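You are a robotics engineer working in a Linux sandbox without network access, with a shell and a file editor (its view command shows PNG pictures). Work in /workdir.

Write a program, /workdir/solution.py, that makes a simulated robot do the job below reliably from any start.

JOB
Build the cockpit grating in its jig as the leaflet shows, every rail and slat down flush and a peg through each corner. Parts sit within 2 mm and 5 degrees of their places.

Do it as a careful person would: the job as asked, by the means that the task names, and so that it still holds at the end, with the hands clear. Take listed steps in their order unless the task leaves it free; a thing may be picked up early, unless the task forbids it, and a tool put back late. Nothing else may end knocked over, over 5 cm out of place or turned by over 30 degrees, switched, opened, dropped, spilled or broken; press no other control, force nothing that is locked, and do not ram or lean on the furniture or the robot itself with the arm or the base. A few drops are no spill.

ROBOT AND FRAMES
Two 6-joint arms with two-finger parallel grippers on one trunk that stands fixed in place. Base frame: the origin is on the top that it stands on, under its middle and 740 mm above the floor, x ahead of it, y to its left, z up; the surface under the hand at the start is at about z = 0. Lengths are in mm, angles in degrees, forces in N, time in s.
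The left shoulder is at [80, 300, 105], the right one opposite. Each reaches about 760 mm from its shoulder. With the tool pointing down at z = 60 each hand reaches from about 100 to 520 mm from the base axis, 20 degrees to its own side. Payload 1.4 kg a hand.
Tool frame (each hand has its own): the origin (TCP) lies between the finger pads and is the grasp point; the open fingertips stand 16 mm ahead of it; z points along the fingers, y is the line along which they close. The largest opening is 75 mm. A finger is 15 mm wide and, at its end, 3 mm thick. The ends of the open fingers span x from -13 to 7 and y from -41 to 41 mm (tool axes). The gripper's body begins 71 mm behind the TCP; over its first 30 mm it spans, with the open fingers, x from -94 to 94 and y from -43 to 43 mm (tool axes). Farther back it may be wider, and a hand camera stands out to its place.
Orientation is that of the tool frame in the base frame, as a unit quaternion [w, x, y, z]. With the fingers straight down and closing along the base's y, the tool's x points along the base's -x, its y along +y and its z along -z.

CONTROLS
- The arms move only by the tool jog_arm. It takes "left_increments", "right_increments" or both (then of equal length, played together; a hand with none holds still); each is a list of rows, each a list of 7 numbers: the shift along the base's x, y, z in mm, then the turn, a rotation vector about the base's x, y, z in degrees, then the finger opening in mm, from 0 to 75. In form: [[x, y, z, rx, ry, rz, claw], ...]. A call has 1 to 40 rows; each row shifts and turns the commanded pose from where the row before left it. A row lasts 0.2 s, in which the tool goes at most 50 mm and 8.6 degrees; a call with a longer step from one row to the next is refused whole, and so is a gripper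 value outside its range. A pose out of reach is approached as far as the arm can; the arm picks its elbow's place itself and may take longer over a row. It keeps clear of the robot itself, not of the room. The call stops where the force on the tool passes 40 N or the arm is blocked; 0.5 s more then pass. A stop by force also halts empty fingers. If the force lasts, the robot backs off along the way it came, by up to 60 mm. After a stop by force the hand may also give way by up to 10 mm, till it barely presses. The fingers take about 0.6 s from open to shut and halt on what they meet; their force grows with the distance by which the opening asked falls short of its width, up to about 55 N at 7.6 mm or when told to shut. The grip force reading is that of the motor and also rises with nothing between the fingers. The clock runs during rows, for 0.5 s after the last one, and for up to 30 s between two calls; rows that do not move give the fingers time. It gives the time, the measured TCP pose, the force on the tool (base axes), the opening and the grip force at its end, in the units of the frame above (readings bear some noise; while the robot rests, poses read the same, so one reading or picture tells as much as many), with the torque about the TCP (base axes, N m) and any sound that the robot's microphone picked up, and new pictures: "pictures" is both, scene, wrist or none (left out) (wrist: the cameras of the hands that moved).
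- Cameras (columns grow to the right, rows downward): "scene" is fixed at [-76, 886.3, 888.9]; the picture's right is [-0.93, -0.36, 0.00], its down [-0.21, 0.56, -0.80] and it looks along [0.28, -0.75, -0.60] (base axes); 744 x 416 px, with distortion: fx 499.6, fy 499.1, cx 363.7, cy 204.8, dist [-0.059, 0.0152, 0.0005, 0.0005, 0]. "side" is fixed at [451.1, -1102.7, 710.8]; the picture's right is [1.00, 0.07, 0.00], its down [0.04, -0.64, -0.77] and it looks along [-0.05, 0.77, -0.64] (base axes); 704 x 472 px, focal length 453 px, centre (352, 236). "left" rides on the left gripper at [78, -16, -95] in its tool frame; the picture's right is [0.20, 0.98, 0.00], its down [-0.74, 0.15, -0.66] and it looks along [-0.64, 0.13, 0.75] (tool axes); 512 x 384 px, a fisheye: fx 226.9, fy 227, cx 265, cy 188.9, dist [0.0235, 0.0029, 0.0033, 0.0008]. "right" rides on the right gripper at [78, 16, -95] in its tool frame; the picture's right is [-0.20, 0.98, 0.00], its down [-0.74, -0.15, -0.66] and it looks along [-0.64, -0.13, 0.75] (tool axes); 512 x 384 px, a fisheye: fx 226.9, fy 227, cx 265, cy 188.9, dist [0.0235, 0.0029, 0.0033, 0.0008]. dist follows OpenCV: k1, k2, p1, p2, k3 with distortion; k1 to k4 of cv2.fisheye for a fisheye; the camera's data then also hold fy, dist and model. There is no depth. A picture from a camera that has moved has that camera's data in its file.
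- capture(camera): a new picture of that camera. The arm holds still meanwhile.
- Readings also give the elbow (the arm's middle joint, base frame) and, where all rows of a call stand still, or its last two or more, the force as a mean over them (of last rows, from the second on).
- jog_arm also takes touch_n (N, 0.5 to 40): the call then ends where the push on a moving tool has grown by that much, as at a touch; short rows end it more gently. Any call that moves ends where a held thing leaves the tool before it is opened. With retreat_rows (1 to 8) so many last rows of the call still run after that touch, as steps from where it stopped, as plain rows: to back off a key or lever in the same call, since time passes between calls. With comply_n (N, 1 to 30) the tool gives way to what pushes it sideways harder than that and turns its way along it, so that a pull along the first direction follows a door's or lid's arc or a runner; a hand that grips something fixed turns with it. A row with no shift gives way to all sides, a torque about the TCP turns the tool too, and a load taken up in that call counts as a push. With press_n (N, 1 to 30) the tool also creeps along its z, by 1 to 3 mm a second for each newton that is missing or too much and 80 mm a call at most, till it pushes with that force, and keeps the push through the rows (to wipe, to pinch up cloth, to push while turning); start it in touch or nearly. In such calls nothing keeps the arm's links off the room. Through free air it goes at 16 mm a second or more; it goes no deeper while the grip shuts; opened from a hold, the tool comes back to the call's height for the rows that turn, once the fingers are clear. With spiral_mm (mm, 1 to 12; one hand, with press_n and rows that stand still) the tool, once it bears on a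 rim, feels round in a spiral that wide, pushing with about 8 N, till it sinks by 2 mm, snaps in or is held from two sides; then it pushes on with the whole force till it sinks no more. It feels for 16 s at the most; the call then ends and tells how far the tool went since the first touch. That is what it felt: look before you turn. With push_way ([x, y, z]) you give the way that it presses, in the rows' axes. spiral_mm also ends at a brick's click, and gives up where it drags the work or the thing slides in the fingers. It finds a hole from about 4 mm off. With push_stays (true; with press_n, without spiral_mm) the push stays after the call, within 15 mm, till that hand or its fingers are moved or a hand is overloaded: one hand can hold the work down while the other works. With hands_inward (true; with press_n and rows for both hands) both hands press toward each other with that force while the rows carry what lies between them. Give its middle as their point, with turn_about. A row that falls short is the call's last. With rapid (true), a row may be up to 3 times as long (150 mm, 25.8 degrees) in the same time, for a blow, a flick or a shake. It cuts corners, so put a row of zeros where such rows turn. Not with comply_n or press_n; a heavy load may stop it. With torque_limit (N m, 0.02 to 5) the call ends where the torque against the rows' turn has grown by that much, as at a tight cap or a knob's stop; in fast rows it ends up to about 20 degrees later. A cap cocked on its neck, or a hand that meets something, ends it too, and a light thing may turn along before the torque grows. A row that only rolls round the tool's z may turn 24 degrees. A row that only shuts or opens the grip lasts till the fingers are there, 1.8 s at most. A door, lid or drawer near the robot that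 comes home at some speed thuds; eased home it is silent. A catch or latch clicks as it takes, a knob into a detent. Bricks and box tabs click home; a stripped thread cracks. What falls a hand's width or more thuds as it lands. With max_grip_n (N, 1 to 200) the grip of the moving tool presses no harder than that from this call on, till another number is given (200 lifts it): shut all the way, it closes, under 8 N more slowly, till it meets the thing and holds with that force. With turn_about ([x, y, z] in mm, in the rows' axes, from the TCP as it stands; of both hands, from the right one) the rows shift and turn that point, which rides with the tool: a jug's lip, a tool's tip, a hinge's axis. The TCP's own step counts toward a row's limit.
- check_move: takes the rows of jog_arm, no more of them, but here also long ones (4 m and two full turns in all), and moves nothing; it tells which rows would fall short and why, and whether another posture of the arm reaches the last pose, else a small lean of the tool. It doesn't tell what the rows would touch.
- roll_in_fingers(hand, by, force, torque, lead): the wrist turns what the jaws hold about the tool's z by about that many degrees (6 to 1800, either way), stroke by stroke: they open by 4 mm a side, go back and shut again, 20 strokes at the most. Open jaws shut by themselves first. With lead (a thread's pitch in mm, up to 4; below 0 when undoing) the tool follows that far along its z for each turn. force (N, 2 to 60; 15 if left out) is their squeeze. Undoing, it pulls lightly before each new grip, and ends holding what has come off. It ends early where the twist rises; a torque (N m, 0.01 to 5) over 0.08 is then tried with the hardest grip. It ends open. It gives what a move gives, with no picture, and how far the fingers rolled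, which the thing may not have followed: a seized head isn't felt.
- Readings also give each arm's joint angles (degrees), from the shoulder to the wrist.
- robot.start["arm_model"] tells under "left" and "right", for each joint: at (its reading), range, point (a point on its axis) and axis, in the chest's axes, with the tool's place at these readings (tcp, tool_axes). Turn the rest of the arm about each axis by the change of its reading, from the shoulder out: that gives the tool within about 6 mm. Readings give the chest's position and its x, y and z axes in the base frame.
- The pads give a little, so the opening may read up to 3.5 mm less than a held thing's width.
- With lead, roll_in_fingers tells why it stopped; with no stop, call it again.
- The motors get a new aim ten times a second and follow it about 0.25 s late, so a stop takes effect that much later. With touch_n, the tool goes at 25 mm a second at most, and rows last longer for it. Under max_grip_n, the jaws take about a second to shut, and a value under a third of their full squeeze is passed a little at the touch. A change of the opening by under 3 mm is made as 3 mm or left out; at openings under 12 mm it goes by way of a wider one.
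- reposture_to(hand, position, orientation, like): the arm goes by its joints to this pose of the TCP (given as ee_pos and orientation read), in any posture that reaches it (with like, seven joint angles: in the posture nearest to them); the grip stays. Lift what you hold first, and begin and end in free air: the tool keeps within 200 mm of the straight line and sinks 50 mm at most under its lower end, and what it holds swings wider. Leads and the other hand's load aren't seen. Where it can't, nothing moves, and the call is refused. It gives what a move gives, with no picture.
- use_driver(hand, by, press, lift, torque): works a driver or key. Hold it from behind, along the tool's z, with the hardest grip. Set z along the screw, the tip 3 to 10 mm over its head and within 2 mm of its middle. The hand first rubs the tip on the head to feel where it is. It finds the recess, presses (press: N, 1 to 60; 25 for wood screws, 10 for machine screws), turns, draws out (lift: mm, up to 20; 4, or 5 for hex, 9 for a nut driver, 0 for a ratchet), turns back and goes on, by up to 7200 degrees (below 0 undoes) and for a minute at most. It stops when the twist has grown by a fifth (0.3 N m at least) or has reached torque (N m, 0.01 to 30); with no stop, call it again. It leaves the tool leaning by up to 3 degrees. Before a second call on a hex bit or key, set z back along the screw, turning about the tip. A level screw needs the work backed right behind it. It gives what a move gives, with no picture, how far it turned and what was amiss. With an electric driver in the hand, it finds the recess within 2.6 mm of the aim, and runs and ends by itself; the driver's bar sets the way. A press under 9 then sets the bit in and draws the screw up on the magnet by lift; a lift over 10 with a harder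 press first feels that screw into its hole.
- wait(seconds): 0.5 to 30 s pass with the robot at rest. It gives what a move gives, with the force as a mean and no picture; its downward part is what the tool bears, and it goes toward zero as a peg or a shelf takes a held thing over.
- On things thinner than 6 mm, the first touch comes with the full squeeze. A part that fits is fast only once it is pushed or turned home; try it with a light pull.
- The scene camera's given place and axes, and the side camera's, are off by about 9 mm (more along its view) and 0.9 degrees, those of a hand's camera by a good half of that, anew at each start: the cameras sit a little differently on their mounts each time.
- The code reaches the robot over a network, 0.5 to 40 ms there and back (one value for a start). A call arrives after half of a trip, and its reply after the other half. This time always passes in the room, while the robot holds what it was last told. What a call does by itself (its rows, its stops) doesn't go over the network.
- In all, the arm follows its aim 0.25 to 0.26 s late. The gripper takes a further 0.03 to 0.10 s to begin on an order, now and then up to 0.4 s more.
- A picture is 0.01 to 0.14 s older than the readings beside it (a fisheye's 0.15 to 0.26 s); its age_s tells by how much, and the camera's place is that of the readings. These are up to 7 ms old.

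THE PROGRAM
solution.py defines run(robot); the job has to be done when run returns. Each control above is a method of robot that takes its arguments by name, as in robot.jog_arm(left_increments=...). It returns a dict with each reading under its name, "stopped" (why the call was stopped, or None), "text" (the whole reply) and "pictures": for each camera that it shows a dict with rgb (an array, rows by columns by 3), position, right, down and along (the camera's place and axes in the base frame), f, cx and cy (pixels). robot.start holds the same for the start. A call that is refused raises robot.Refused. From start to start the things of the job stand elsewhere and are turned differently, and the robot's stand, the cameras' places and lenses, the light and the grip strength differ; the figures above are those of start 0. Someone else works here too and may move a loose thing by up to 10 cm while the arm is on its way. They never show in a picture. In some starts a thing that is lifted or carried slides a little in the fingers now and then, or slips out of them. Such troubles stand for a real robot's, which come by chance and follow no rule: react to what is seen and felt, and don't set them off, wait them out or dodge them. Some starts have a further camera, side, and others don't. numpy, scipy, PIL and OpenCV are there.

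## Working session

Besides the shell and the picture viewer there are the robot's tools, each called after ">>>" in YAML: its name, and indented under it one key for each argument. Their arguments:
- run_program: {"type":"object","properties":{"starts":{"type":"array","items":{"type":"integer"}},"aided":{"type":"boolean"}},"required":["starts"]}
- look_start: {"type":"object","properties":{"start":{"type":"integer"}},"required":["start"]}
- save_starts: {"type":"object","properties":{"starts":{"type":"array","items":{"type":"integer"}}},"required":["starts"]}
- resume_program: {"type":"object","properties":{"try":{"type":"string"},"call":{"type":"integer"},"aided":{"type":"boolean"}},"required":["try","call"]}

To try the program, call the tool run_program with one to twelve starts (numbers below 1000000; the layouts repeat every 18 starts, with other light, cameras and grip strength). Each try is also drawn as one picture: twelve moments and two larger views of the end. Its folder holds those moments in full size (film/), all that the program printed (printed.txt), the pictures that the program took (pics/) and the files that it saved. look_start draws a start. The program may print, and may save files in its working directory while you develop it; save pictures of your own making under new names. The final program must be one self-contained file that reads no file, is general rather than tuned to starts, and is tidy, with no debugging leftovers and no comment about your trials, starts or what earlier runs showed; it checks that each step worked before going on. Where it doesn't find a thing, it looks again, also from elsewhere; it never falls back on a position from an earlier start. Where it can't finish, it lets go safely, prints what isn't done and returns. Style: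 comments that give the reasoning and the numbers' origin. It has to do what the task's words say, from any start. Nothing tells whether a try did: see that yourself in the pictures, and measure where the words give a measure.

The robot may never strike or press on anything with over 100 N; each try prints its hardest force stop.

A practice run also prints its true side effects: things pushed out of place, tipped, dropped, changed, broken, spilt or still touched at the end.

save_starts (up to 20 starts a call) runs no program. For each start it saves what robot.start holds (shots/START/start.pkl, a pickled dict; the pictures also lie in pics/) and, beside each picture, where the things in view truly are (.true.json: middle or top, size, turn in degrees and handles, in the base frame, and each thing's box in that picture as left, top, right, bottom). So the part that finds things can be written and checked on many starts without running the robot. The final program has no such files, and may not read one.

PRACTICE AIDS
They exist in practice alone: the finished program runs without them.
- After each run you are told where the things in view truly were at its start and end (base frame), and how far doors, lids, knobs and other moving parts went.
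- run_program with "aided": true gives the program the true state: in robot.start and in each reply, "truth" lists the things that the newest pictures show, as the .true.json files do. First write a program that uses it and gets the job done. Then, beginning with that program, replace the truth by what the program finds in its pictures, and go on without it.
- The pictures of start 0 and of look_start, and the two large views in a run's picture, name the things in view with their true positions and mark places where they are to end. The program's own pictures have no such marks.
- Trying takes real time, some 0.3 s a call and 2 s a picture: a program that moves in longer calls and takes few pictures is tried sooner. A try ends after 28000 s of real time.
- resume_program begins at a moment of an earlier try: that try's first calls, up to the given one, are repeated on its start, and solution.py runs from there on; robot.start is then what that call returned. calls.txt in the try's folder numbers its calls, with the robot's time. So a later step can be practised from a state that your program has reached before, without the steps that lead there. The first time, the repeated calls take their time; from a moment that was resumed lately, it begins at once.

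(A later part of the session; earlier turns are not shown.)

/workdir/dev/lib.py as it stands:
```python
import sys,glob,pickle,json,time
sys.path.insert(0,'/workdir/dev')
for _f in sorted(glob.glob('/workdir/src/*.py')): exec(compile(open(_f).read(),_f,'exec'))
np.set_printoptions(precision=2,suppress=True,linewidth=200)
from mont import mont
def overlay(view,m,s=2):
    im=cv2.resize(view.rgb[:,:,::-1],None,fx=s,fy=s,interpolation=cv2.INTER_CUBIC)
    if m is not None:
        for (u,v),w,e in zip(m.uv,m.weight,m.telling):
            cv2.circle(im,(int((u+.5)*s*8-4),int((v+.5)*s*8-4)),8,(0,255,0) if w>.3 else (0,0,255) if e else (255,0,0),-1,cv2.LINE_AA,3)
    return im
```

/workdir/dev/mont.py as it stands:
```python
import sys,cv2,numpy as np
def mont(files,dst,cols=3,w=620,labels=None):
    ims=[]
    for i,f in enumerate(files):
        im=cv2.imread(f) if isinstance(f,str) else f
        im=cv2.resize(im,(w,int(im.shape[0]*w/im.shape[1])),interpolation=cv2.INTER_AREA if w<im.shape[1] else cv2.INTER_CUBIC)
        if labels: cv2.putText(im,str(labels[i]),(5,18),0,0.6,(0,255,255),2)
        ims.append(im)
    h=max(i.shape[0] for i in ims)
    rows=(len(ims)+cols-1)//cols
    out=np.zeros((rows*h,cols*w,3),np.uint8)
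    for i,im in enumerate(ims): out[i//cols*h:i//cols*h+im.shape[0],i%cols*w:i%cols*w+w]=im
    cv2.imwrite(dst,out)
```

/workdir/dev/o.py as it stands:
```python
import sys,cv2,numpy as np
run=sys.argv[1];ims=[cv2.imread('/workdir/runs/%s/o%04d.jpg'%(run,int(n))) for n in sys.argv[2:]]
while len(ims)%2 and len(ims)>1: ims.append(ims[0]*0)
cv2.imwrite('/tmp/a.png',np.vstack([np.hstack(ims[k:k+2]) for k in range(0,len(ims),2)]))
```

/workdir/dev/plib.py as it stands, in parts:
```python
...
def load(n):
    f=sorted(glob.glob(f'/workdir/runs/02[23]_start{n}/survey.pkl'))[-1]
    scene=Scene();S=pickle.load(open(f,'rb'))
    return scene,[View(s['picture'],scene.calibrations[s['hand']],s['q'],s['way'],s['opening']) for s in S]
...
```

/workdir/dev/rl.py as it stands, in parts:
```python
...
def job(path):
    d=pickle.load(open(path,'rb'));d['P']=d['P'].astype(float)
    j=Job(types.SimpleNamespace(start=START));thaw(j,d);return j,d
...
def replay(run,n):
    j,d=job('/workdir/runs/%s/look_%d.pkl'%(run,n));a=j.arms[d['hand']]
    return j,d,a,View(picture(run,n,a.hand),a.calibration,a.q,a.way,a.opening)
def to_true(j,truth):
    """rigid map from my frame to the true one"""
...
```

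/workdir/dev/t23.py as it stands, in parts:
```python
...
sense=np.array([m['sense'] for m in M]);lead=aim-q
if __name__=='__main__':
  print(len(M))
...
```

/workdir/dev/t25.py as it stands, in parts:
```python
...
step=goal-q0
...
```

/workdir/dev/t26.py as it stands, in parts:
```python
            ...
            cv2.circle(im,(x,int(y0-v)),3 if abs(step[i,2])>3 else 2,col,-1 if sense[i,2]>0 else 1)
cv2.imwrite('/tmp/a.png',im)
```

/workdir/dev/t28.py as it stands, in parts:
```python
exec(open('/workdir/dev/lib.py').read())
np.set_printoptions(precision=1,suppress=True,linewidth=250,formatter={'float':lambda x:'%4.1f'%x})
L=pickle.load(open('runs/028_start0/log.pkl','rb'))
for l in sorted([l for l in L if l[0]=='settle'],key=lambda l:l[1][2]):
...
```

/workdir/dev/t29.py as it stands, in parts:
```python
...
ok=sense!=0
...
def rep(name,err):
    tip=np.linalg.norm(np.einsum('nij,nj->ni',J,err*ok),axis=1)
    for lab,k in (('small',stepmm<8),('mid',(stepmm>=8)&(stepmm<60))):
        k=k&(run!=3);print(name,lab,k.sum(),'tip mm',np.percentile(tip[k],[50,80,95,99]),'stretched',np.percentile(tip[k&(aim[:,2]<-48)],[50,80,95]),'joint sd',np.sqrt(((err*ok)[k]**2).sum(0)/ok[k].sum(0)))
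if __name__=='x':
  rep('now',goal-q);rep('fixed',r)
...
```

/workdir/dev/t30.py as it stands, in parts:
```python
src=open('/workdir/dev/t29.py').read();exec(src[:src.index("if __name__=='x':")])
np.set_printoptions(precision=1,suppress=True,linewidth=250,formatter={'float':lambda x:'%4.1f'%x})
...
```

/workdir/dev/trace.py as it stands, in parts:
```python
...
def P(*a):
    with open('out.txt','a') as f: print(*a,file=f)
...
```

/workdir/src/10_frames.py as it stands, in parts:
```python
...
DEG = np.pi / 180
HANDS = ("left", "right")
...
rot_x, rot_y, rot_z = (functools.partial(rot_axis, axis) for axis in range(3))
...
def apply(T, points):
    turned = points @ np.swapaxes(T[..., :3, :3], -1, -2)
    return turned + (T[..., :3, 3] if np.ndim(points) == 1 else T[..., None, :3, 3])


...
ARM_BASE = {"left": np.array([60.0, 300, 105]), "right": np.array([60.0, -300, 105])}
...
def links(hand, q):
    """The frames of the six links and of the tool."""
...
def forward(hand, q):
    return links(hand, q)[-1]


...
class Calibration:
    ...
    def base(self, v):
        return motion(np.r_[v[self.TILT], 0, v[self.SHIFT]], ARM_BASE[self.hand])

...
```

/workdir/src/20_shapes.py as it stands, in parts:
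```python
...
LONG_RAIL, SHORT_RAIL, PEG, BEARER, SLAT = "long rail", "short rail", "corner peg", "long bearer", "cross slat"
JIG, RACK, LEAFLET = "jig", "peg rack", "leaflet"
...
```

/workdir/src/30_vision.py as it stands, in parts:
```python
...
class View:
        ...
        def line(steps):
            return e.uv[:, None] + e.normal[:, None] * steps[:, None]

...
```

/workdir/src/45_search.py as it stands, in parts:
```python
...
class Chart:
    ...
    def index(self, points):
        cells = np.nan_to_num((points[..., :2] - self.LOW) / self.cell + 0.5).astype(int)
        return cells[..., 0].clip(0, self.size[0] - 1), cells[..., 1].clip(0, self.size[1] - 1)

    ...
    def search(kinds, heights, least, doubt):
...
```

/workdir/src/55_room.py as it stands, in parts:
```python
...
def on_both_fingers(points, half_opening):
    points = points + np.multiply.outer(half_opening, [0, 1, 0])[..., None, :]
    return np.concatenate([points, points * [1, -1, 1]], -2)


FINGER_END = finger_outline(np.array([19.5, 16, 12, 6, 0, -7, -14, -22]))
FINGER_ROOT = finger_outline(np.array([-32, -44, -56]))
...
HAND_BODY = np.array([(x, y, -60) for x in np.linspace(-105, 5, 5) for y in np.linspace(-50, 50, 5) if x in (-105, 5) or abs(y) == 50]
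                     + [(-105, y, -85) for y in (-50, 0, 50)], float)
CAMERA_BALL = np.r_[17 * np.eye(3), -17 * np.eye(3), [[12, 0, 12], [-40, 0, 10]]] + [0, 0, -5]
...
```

```bash
cd /workdir; cat > dev/t31.py <<'E'
src=open('/workdir/dev/t29.py').read();exec(src[:src.index("if __name__=='x':")])
np.set_printoptions(precision=2,suppress=True,linewidth=250,formatter={'float':lambda x:'%4.2f'%x})
def lms(g,far,slow):
    err=np.zeros((len(M),6))
    for a in (2,4,5,6,10):
      for h in HANDS:
        s=np.zeros(6);b=np.zeros(6)
        for i in np.flatnonzero((run==a)&(hand==h)):
            s=b+(s-b)*np.exp(-np.abs(step[i]).max()/far)
            e=(r[i]-s)*ok[i];err[i]=e;s=s+g*np.clip(e,-1,1);b+=slow*(s-b)
    return err
for p in ((.3,1e9,0),(.3,60,0),(.3,60,.05),(.4,40,.05)): rep(str(p),lms(*p))
for a in (2,3,4,5,6,10):
  for h in HANDS:
    k=np.flatnonzero((run==a)&(hand==h));i=k[np.argsort(-q[k,3])[:3]]
    d=pickle.load(open(sorted(glob.glob('runs/027_start%d/state_1??.pkl'%a))[-1],'rb'))
    print(a,h,'q3',q[i,3],'aim',aim[i,3],'offset %.1f'%(d['cal'][h][3]/DEG),'q4',q[k,4].min().round(),q[k,4].max().round(),'q5',q[k,5].min().round(),q[k,5].max().round(),'q2',q[k,2].max().round())
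E
python dev/t31.py | cut -c1-200; python -c "
import pickle;d=pickle.load(open('/workdir/shots/0/start.pkl','rb'));print([(j['range']) for j in d['arm_model']['right']['joints']] if 'joints' in d['arm_model']['right'] else str(d['arm_model']['right'])[:900])"
```

```text
(0.3, 1000000000.0, 0) small 569 tip mm [1.44 2.63 4.83 9.94] stretched [2.73 4.98 10.90] joint sd [0.12 0.30 0.58 0.43 0.16 0.17]
(0.3, 1000000000.0, 0) mid 608 tip mm [1.59 3.14 6.56 11.16] stretched [3.16 6.92 10.77] joint sd [0.16 0.35 0.70 0.51 0.19 0.18]
(0.3, 60, 0) small 569 tip mm [1.45 2.59 4.96 9.80] stretched [3.06 5.38 10.12] joint sd [0.12 0.29 0.61 0.45 0.16 0.19]
(0.3, 60, 0) mid 608 tip mm [1.61 2.99 6.73 12.48] stretched [3.35 6.91 11.91] joint sd [0.17 0.36 0.76 0.53 0.18 0.20]
(0.3, 60, 0.05) small 569 tip mm [1.39 2.50 4.93 9.93] stretched [2.60 5.20 10.14] joint sd [0.11 0.29 0.58 0.43 0.16 0.17]
(0.3, 60, 0.05) mid 608 tip mm [1.51 2.78 6.40 11.05] stretched [2.98 6.69 10.85] joint sd [0.15 0.35 0.71 0.51 0.18 0.18]
(0.4, 40, 0.05) small 569 tip mm [1.39 2.49 4.82 10.04] stretched [2.53 4.99 10.26] joint sd [0.12 0.29 0.57 0.41 0.16 0.17]
(0.4, 40, 0.05) mid 608 tip mm [1.53 2.88 6.37 11.97] stretched [3.08 6.62 11.44] joint sd [0.15 0.35 0.70 0.51 0.18 0.17]
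2 left q3 [-3.51 -4.50 -5.33] aim [-4.15 -5.39 -5.26] offset -1.1 q4 -36.0 36.0 q5 -91.0 110.0 q2 52.0
2 right q3 [-5.21 -5.57 -5.61] aim [-6.14 -5.84 -5.72] offset -0.0 q4 -36.0 36.0 q5 -90.0 94.0 q2 53.0
3 left q3 [-5.49 -5.52 -5.59] aim [-5.71 -6.06 -5.70] offset -0.7 q4 -36.0 36.0 q5 -90.0 91.0 q2 10.0
3 right q3 [-5.64 -5.71 -5.88] aim [-5.87 -5.70 -6.26] offset -1.0 q4 -36.0 36.0 q5 -90.0 102.0 q2 63.0
4 left q3 [-4.80 -5.77 -5.78] aim [-5.65 -5.51 -5.70] offset -1.2 q4 -36.0 36.0 q5 -91.0 90.0 q2 56.0
4 right q3 [-5.39 -5.70 -5.88] aim [-5.80 -5.70 -5.95] offset 3.9 q4 -45.0 36.0 q5 -107.0 109.0 q2 51.0
5 left q3 [-5.45 -5.48 -5.80] aim [-5.70 -5.78 -6.02] offset -0.7 q4 -36.0 36.0 q5 -91.0 91.0 q2 67.0
5 right q3 [-3.39 -3.69 -3.71] aim [-3.41 -3.33 -3.40] offset 1.6 q4 -36.0 38.0 q5 -111.0 101.0 q2 54.0
6 left q3 [-5.53 -5.72 -5.74] aim [-5.70 -5.98 -5.87] offset -2.4 q4 -36.0 36.0 q5 -90.0 90.0 q2 10.0
6 right q3 [-3.83 -4.78 -5.30] aim [-4.48 -4.78 -5.45] offset 0.6 q4 -40.0 37.0 q5 -110.0 113.0 q2 57.0
10 left q3 [-4.91 -5.05 -5.48] aim [-3.73 -2.72 -5.70] offset 3.1 q4 -38.0 36.0 q5 -90.0 112.0 q2 35.0
10 right q3 [-5.30 -5.51 -5.82] aim [-4.87 -5.80 -5.70] offset 2.0 q4 -39.0 45.0 q5 -114.0 114.0 q2 17.0
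{'at': [-62.09, 21.62, 0.0, 80.33, 77.58, 90.19, -61.93], 'range': [[-148.0, 173.0], [-88.0, 118.0], [0.0, 0.0], [2.0, 175.0], [-88.0, 88.0], [2.0, 178.0], [-118.0, 118.0]], 'point': [[60.0, -300.0, -40.9], [69.4, -317.7, 0.0], [69.4, -317.7, 0.0], [114.9, -403.6, 245.5], [232.9, -626.4, 253.4], [251.7, -661.9, 179.7], [233.2, -627.3, 144.1]], 'axis': [[0.0, 0.0, 1.0], [0.8837, 0.468, 0.0], [0.0, 0.0, 0.0], [0.8837, 0.468, 0.0], [0.8837, 0.468, 0.0], [-0.468, 0.8837, -0.0081], [0.0009, -0.0088, -1.0]], 'slides': [False, False, False, False, False, False, False], 'tcp': [189.3, -628.3, 13.1], 'tool_axes': [[-1.0, 0.0029, -0.0009], [0.0029, 1.0, -0.0088], [0.0009, -0.0088, -1.0]]}
```

```bash
cd /workdir; cat > dev/t32.py <<'E'
exec(open('/workdir/dev/lib.py').read())
np.set_printoptions(precision=1,suppress=True,linewidth=250)
L=[l for l in pickle.load(open('runs/028_start0/log.pkl','rb')) if l[0]=='check']
B=[]
for _,chain,k,text in L:
    m=re.search(r'row (\d+): the arm would meet[^;]*; short by ([\d.]+) mm',text)
    if m and int(m[1])>9:
        i=int(m[1]);f=min(1,float(m[2])/10);B.append(np.r_[chain[i]+(chain[i-1]-chain[i])*f,k])
B=np.array(B);Q=B[:,:6];T=forward('right',Q);base=ARM_BASE['right']
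r=np.linalg.norm(T[:,:2,3]-base[:2],axis=1);az=np.arctan2(*(T[:,:2,3]-base[:2]).T[::-1])
Rl=rot_z(-az)@T[:,:3,:3];pitch=np.arctan2(Rl[:,0,2],-Rl[:,2,2])/DEG
if __name__=='__main__':
  print(len(B),len(L))
  im=np.full((900,1500,3),255,np.uint8)
  for i in range(len(B)):
    c=cv2.applyColorMap(np.uint8([[np.clip(abs(Q[i,5])/DEG*2.2,0,255)]]),cv2.COLORMAP_JET)[0,0].tolist()
    cv2.circle(im,(int(375+pitch[i]*9),int(900-r[i]*3)),3,c,-1)
    cv2.circle(im,(int(1125+Q[i,0]/DEG*2.6),int(900-r[i]*3)),3,c,-1)
  for y in range(50,300,50): cv2.line(im,(0,900-3*y),(1500,900-3*y),(200,200,200));cv2.putText(im,str(y),(0,900-3*y),0,.6,(0,0,0))
  cv2.imwrite('/tmp/a.png',im)
E
python dev/t32.py
```

```text
849 981
```

View /tmp/a.png

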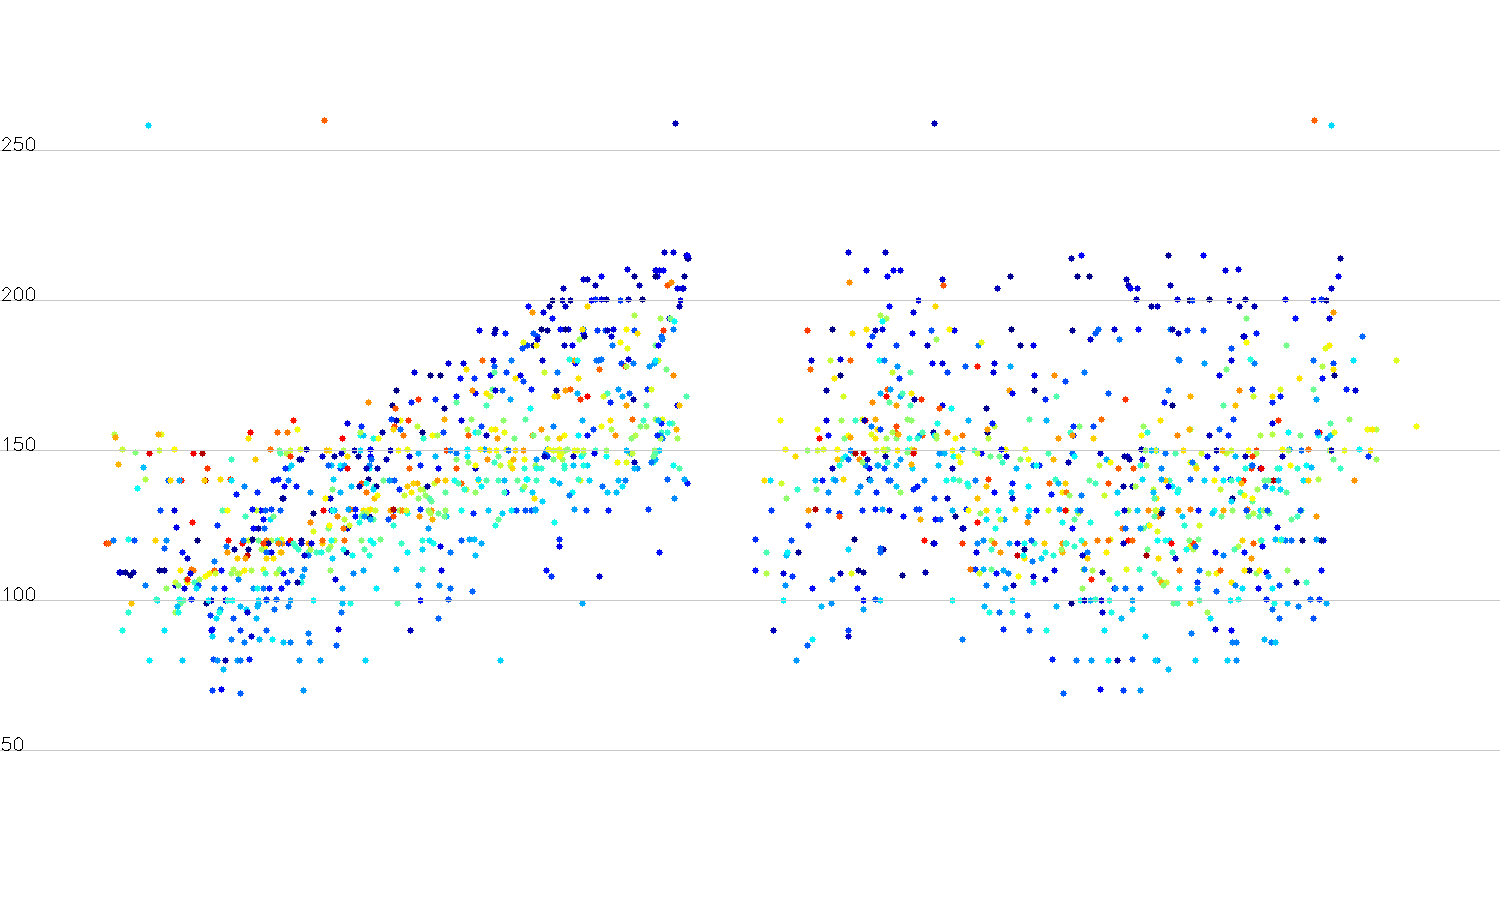

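```bash
cd /workdir; cat > dev/t33.py <<'E'
__name__='x';exec(open('/workdir/dev/t32.py').read())
k=r<250;B,Q,T,r,az,pitch=(v[k] for v in (B,Q,T,r,az,pitch))
half=np.array([0,20,40,75])[B[:,6].astype(int)]/2
def rz(P): return np.linalg.norm(P[...,:2]-base[:2],axis=-1),P[...,2]
fr=links('right',Q)
cam=apply(T,np.array([78,16,-100.]));body=apply(T,HAND_BODY);fing=apply(T,on_both_fingers(np.r_[FINGER_END,FINGER_ROOT],half))
def plate(P): 
    o=np.abs(P-[60,-300,5])-[35,100,5];return np.linalg.norm(np.maximum(o,0),axis=-1).min(-1)
def seg(P,a,b):
    d=b-a;t=np.clip(((P-a)*d).sum(-1)/(d*d).sum(-1),0,1);return np.linalg.norm(P-a-t[...,None]*d,axis=-1)
sh,el=fr[1][:,:3,3],fr[2][:,:3,3]
feat=dict(cam=rz(cam)[0],camz=cam[:,2],body=rz(body)[0].min(1),fing=rz(fing)[0].min(1),plate=plate(fing),camup=seg(cam,sh,el),wrist=seg(fr[4][:,:3,3],sh,el),motor=rz(apply(T,np.array([-44,0,-120.])))[0])
known=(feat['cam']<91)|(feat['body']<74)|(feat['fing']<64)
if __name__=='x':
  print(known.mean())
  u=np.flatnonzero(~known);print(len(u))
  print({k:np.percentile(v[u],[5,25,50,75,95]).round() for k,v in feat.items()})
  u=np.flatnonzero(~known&(feat['plate']>16));print(len(u))
  for i in u[::max(1,len(u)//22)]: print('r %.0f z %.0f p %.0f'%(r[i],T[i,2,3],pitch[i]),(Q[i]/DEG).round(),half[i],{k:int(v[i]) for k,v in feat.items()})
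E
python dev/t33.py
```

```text
0.49527186761229314
427
{'cam': array([ 94., 114., 138., 168., 198.]), 'camz': array([ 93., 117., 134., 153., 174.]), 'body': array([ 76.,  81.,  88., 110., 167.]), 'fing': array([ 70.,  85.,  96., 113., 167.]), 'plate': array([18., 35., 47., 64., 99.]), 'camup': array([ 76., 108., 132., 159., 187.]), 'wrist': array([115., 141., 159., 178., 198.]), 'motor': array([110., 129., 149., 171., 203.])}
411
r 155 z 55 p 21 [  6. -48.  63. -33.  10. -73.] 0.0 {'cam': 161, 'camz': 159, 'body': 85, 'fing': 107, 'plate': 93, 'camup': 160, 'wrist': 129, 'motor': 115}
r 154 z 31 p -0 [-83. -17.  50. -34.  -2. -47.] 10.0 {'cam': 147, 'camz': 128, 'body': 111, 'fing': 116, 'plate': 34, 'camup': 135, 'wrist': 181, 'motor': 181}
r 136 z 30 p -4 [-103.  -15.   50.  -31.   -2.  -35.] 0.0 {'cam': 119, 'camz': 131, 'body': 106, 'fing': 114, 'plate': 28, 'camup': 108, 'wrist': 178, 'motor': 177}
r 146 z 73 p 13 [-91. -37.  51. -28.   0.  50.] 10.0 {'cam': 101, 'camz': 154, 'body': 87, 'fing': 94, 'plate': 52, 'camup': 102, 'wrist': 170, 'motor': 141}
r 120 z 52 p -4 [ 60. -25.  50. -21. -12. -65.] 10.0 {'cam': 147, 'camz': 134, 'body': 77, 'fing': 84, 'plate': 29, 'camup': 136, 'wrist': 167, 'motor': 147}
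r 208 z 40 p 29 [-44. -20.  55. -53. -31.  -2.] 0.0 {'cam': 94, 'camz': 88, 'body': 177, 'fing': 177, 'plate': 95, 'camup': 76, 'wrist': 186, 'motor': 201}
r 124 z 25 p -5 [  7. -21.  55. -30.   4.  58.] 37.5 {'cam': 115, 'camz': 124, 'body': 81, 'fing': 64, 'plate': 47, 'camup': 105, 'wrist': 159, 'motor': 154}
r 198 z 22 p 19 [ 10. -21.  55. -53.  -7.  -4.] 0.0 {'cam': 94, 'camz': 88, 'body': 173, 'fing': 172, 'plate': 146, 'camup': 76, 'wrist': 185, 'motor': 200}
r 130 z 21 p -5 [-66. -11.  51. -32. -18. -36.] 10.0 {'cam': 105, 'camz': 104, 'body': 112, 'fing': 112, 'plate': 17, 'camup': 89, 'wrist': 177, 'motor': 180}
r 110 z 47 p -11 [-57. -11.  48. -22.   9. -20.] 0.0 {'cam': 92, 'camz': 165, 'body': 95, 'fing': 98, 'plate': 53, 'camup': 86, 'wrist': 177, 'motor': 172}
r 120 z 60 p -12 [-11. -22.  48. -14.  -1. -87.] 10.0 {'cam': 189, 'camz': 153, 'body': 80, 'fing': 94, 'plate': 75, 'camup': 181, 'wrist': 165, 'motor': 141}
r 155 z 27 p 27 [-20. -60.  74. -39.   9. -84.] 10.0 {'cam': 164, 'camz': 130, 'body': 76, 'fing': 99, 'plate': 54, 'camup': 155, 'wrist': 85, 'motor': 95}
r 150 z 71 p 17 [-81. -47.  56. -27.  10.  84.] 20.0 {'cam': 147, 'camz': 146, 'body': 84, 'fing': 87, 'plate': 49, 'camup': 140, 'wrist': 151, 'motor': 115}
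r 123 z 41 p -7 [ 13. -21.  53. -23.   4. -69.] 10.0 {'cam': 169, 'camz': 147, 'body': 81, 'fing': 89, 'plate': 46, 'camup': 162, 'wrist': 157, 'motor': 145}
r 174 z 24 p 16 [-112.  -26.   58.  -41.   28.   75.] 10.0 {'cam': 143, 'camz': 72, 'body': 113, 'fing': 121, 'plate': 50, 'camup': 130, 'wrist': 158, 'motor': 162}
r 130 z 61 p -5 [-49. -18.  45. -21. -15. -46.] 10.0 {'cam': 123, 'camz': 144, 'body': 100, 'fing': 103, 'plate': 42, 'camup': 114, 'wrist': 186, 'motor': 173}
r 106 z 62 p -22 [ 16. -11.  43. -11.  10.  67.] 0.0 {'cam': 132, 'camz': 159, 'body': 83, 'fing': 94, 'plate': 68, 'camup': 125, 'wrist': 180, 'motor': 167}
r 110 z 73 p -12 [  0. -21.  46. -11.   0.  70.] 10.0 {'cam': 136, 'camz': 179, 'body': 74, 'fing': 82, 'plate': 68, 'camup': 138, 'wrist': 172, 'motor': 144}
r 169 z 25 p 12 [-82. -33.  61. -42.  -3. -75.] 0.0 {'cam': 182, 'camz': 116, 'body': 107, 'fing': 126, 'plate': 54, 'camup': 167, 'wrist': 146, 'motor': 149}
r 135 z 32 p 3 [ -8. -31.  57. -31.   5.  67.] 20.0 {'cam': 127, 'camz': 122, 'body': 81, 'fing': 80, 'plate': 68, 'camup': 117, 'wrist': 149, 'motor': 140}
r 180 z 36 p 22 [ 48. -15.  59. -43.  32. -48.] 20.0 {'cam': 155, 'camz': 157, 'body': 113, 'fing': 113, 'plate': 48, 'camup': 149, 'wrist': 157, 'motor': 170}
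r 148 z 19 p -9 [ 49. -17.  53. -28.  -7. -95.] 20.0 {'cam': 213, 'camz': 105, 'body': 102, 'fing': 109, 'plate': 24, 'camup': 196, 'wrist': 164, 'motor': 160}
r 119 z 20 p -30 [ 49.   0.  45. -17.  11.  91.] 37.5 {'cam': 180, 'camz': 100, 'body': 104, 'fing': 74, 'plate': 23, 'camup': 164, 'wrist': 180, 'motor': 179}
```

```bash
cd /workdir; cat > dev/t34.py <<'E'
__name__='y';src=open('/workdir/dev/t33.py').read();exec(src.replace("if __name__=='x':","if 0:"))
from scipy.optimize import least_squares
b0=base*[1,1,0]
def sd_box(P,c,h): o=np.abs(P-c)-h;return np.linalg.norm(np.maximum(o,0),axis=-1)+np.minimum(o.max(-1),0)
def sd_cyl(P,R,H): o=np.stack([np.linalg.norm(P[...,:2],axis=-1)-R,P[...,2]-H],-1);return np.linalg.norm(np.maximum(o,0),axis=-1)+np.minimum(o.max(-1),0)
def parts(p):
    sets=[(cam[:,None],p[0]),(body,p[1]),(fing,p[2])]
    return np.array([[(f(P-b0)-m).min(1) for f in (lambda P:sd_cyl(P,p[3],p[4]),lambda P:sd_box(P,[p[5],0,0],p[6:9]))] for P,m in sets])
best=None
rng=np.random.default_rng(0)
for t in range(12):
    p0=np.array([30,15,10,60,170,0,40,100,30.])+rng.normal(size=9)*[5,5,5,8,20,5,15,10,15]
    o=least_squares(lambda p:parts(p).min((0,1)),p0,loss='cauchy',f_scale=4)
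    if best is None or o.cost<best.cost: best=o
p=best.x;d=parts(p);m=d.min((0,1));print(p,np.percentile(m,[1,5,25,50,75,90,95,99]),np.bincount(d.reshape(6,-1).argmin(0)))
for i in np.argsort(-m)[:14]: print('%.0f r %.0f z %.0f p %.0f'%(m[i],r[i],T[i,2,3],pitch[i]),(Q[i]/DEG).round(),half[i],d[:,:,i].ravel().round())
E
python dev/t34.py
```

```text
[-35796.1 -35803.  -35804.2  35866.4  35960.3     71.3  35804.9  36023.4  35950. ] [-13.5  -5.9  -0.9  -0.2   2.4  10.4  17.3  30.8] [113 143  19 249  51 271]
54 r 140 z 46 p -23 [-139.   -2.   41.  -15.    2.  -77.] 0.0 [142. 109.  54. 127.  69. 125.]
46 r 190 z 27 p 32 [-122.  -56.   75.  -52.   -9.  -95.] 0.0 [124.  57.  46. 101.  74. 112.]
43 r 180 z 26 p 32 [-113.  -52.   72.  -52.    2.   66.] 0.0 [ 64. 191.  43.  46.  62.  69.]
38 r 150 z 27 p -24 [-118.    6.   40.  -20.    2.  -67.] 20.0 [141.  38.  65. 103.  59.  86.]
37 r 140 z 29 p -17 [-108.   -7.   46.  -23.    4.   77.] 10.0 [101. 208.  46.  37.  55.  46.]
36 r 180 z 17 p 12 [-106.  -31.   63.  -44.    3.   90.] 20.0 [113. 214.  51.  36.  61.  42.]
34 r 154 z 26 p -4 [-117.  -24.   55.  -29.    8.  102.] 20.0 [123. 234.  34.  52.  39.  57.]
34 r 168 z 32 p 25 [-108.  -49.   68.  -45.   -3.   68.] 0.0 [ 64. 191.  34.  39.  54.  61.]
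31 r 130 z 49 p -24 [-114.    4.   37.  -17.    6.   23.] 0.0 [ 31. 126.  76.  89.  54. 107.]
30 r 177 z 42 p 25 [-121.  -51.   68.  -42.    1.  -90.] 20.0 [117.  30.  37.  78.  51.  78.]
30 r 147 z 28 p -13 [-110.   -9.   46.  -24.   15.   79.] 0.0 [ 95. 200.  49.  30.  67.  44.]
30 r 138 z 26 p -15 [-102.   -2.   44.  -28.    1.   30.] 10.0 [ 30. 126.  62.  38.  59.  49.]
29 r 149 z 26 p -19 [-104.   -7.   45.  -19.  -16. -111.] 37.5 [161.  29.  49.  68.  33.  58.]
28 r 155 z 40 p -24 [-87.   3.  36. -14. -16. -82.] 10.0 [144.  28.  70.  35.  73.  37.]
```

```bash
cd /workdir; python - <<'E'
s=open('/workdir/dev/t34.py').read()
s=s.replace("least_squares(lambda p:parts(p).min((0,1))","least_squares(lambda p:np.r_[parts(p).min((0,1))[abs(az)<88*DEG],3*(p[2]-10)]").replace("m=d.min((0,1));","m=d.min((0,1))*(abs(az)<88*DEG);").replace("[:14]","[:8]")
open('/workdir/dev/t34.py','w').write(s)
E
python dev/t34.py
```

```text
[ 176.6  173.1   10.   -97.    84.9  124.7 -170.8  289.1  183.4] [-11.5  -5.   -1.3   0.    1.8   7.8  12.8  29.1] [195  73 158 420]
49 r 140 z 54 p -23 [-90.   5.  35. -16.   3. -26.] 0.0 [ 76.  49.  64.  51. 214. 230.]
41 r 145 z 33 p -9 [-95.  -8.  45. -28.  -1. -38.] 20.0 [ 65.  41.  43.  70. 203. 231.]
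41 r 144 z 51 p -4 [-93.  -9.  45. -26.  14. -22.] 37.5 [ 51.  48.  42.  41. 195. 186.]
36 r 140 z 60 p 2 [-91. -21.  47. -27.   6. -25.] 10.0 [ 36.  48.  36.  48. 200. 218.]
36 r 130 z 60 p -12 [-79.  -9.  41. -20.  -3. -22.] 37.5 [ 39.  47.  51.  36. 197. 181.]
32 r 160 z 35 p 2 [-109.  -19.   53.  -33.    9.  -62.] 37.5 [104.  43.  32. 107. 176. 258.]
30 r 150 z 54 p 8 [-105.  -23.   51.  -31.   13.  -30.] 10.0 [ 47.  53.  30.  76. 197. 243.]
30 r 150 z 39 p -2 [-93. -15.  48. -31.   4. -39.] 37.5 [ 65.  30.  36.  54. 187. 202.]
```

```bash
cd /workdir; cat > dev/t35.py <<'E'
exec(open('/workdir/dev/lib.py').read())
np.set_printoptions(precision=1,suppress=True,linewidth=250)
L=[l for l in pickle.load(open('runs/028_start0/log.pkl','rb')) if l[0]=='check']
b0=ARM_BASE['right']*[1,1,0];S=[]
for _,chain,k,text in L:
    m=re.search(r'row (\d+): the arm would meet[^;]*; short by ([\d.]+) mm',text)
    if m and int(m[1])>10:
        i=int(m[1]);f=min(1,float(m[2])/10);u=np.clip(i-f-np.arange(0,5.1,.5),9,99);Q=np.array([np.interp(u,np.arange(len(chain)),c) for c in chain.T]).T
        T=forward('right',Q[0]);az=np.arctan2(*(T[:2,3]-b0[:2])[::-1])
        if abs(az)<82*DEG: S.append((Q,(0,20,40,75)[k]/2))
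T=forward('right',np.array([s[0] for s in S]));half=np.array([s[1] for s in S])[:,None]+np.zeros(T.shape[:2])
ends=apply(T,on_both_fingers(FINGER_END,half))-b0;root=apply(T,on_both_fingers(FINGER_ROOT,half))-b0;body=apply(T,HAND_BODY)-b0;cam=apply(T,CAMERA_BALL+[78,16,-94.4])-b0
print(len(S))
def bad(P,R,bx,by,bz,m): return ((np.hypot(P[...,0],P[...,1])<R+m)|((abs(P[...,0])<bx+m)&(abs(P[...,1])<by+m)&(P[...,2]<bz))).any(-1)
res=[]
for R,bx,by,bz in itertools.product((62,68,72,76,80),(35,45,55,65),(100,115,125,135),(40,60,80,110)):
    B=bad(ends,R,bx,by,bz,1.5)|bad(np.concatenate([root,body,cam],2),R,bx,by,bz,12)
    res.append((B[:,0].mean(),B.sum(1).mean()*5,R,bx,by,bz))
res=np.array(res)
for c in (.7,.8,.85,.9,.93,.95,.97):
    k=res[:,0]>=c
    if k.any(): print(c,res[k][res[k,1].argmin()].round(2).tolist())
E
python dev/t35.py
```

```text
662
0.7 [0.71, 13.22, 68.0, 35.0, 100.0, 40.0]
0.8 [0.8, 16.29, 68.0, 55.0, 135.0, 40.0]
0.85 [0.86, 17.54, 72.0, 45.0, 125.0, 40.0]
0.9 [0.9, 19.36, 72.0, 55.0, 135.0, 40.0]
0.93 [0.94, 21.18, 72.0, 45.0, 135.0, 60.0]
0.95 [0.95, 22.73, 72.0, 35.0, 135.0, 80.0]
0.97 [0.97, 24.95, 72.0, 65.0, 135.0, 60.0]
```

```bash
cd /workdir
cat > dev/top.py <<'E'
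exec(open('/workdir/dev/rl.py').read())
def top(j,extra=(),s=.62):
    im=np.full((int(1000*s),int(1500*s),3),255,np.uint8);px=lambda P:np.c_[(550-P[:,1])*s,(900-P[:,0])*s].round().astype(np.int32)
    cv2.polylines(im,[px(j.scene.bench)],True,(200,150,100))
    for h,b in ARM_BASE.items():
        for r in (62,560,700): cv2.circle(im,tuple(px(b[None])[0].tolist()),int(r*s),(200,200,200))
    for t in j.scene.things:
        c={JIG:(150,200,220),LEAFLET:(0,0,0),RACK:(0,160,0),PEG:(0,0,255)}.get(t.kind,(30,80,150))
        cv2.polylines(im,[cv2.convexHull(px(t.corners))],True,c,1+(t.kind==PEG),cv2.LINE_AA)
    for P in extra: cv2.polylines(im,[px(P)],False,(255,0,255),1,cv2.LINE_AA)
    return im
def last(run,before=9999): return 'runs/%s/state_%d.pkl'%(run,max(n for n in (int(f.split('_')[-1][:-4]) for f in glob.glob('runs/%s/state_*.pkl'%run)) if n<=before))
if __name__=='__main__':
    ims=[top(job(last(*[int(x) if x.isdigit() else x for x in a.split(':')]))[0]) for a in sys.argv[1:]]
    while len(ims)%2: ims.append(ims[0]*0)
    cv2.imwrite('/tmp/a.png',np.vstack([np.hstack(ims[k:k+2]) for k in range(0,len(ims),2)]))
E
python dev/top.py 027_start2 027_start6 027_start3:117 027_start10:233
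```

```text
(no output)
```

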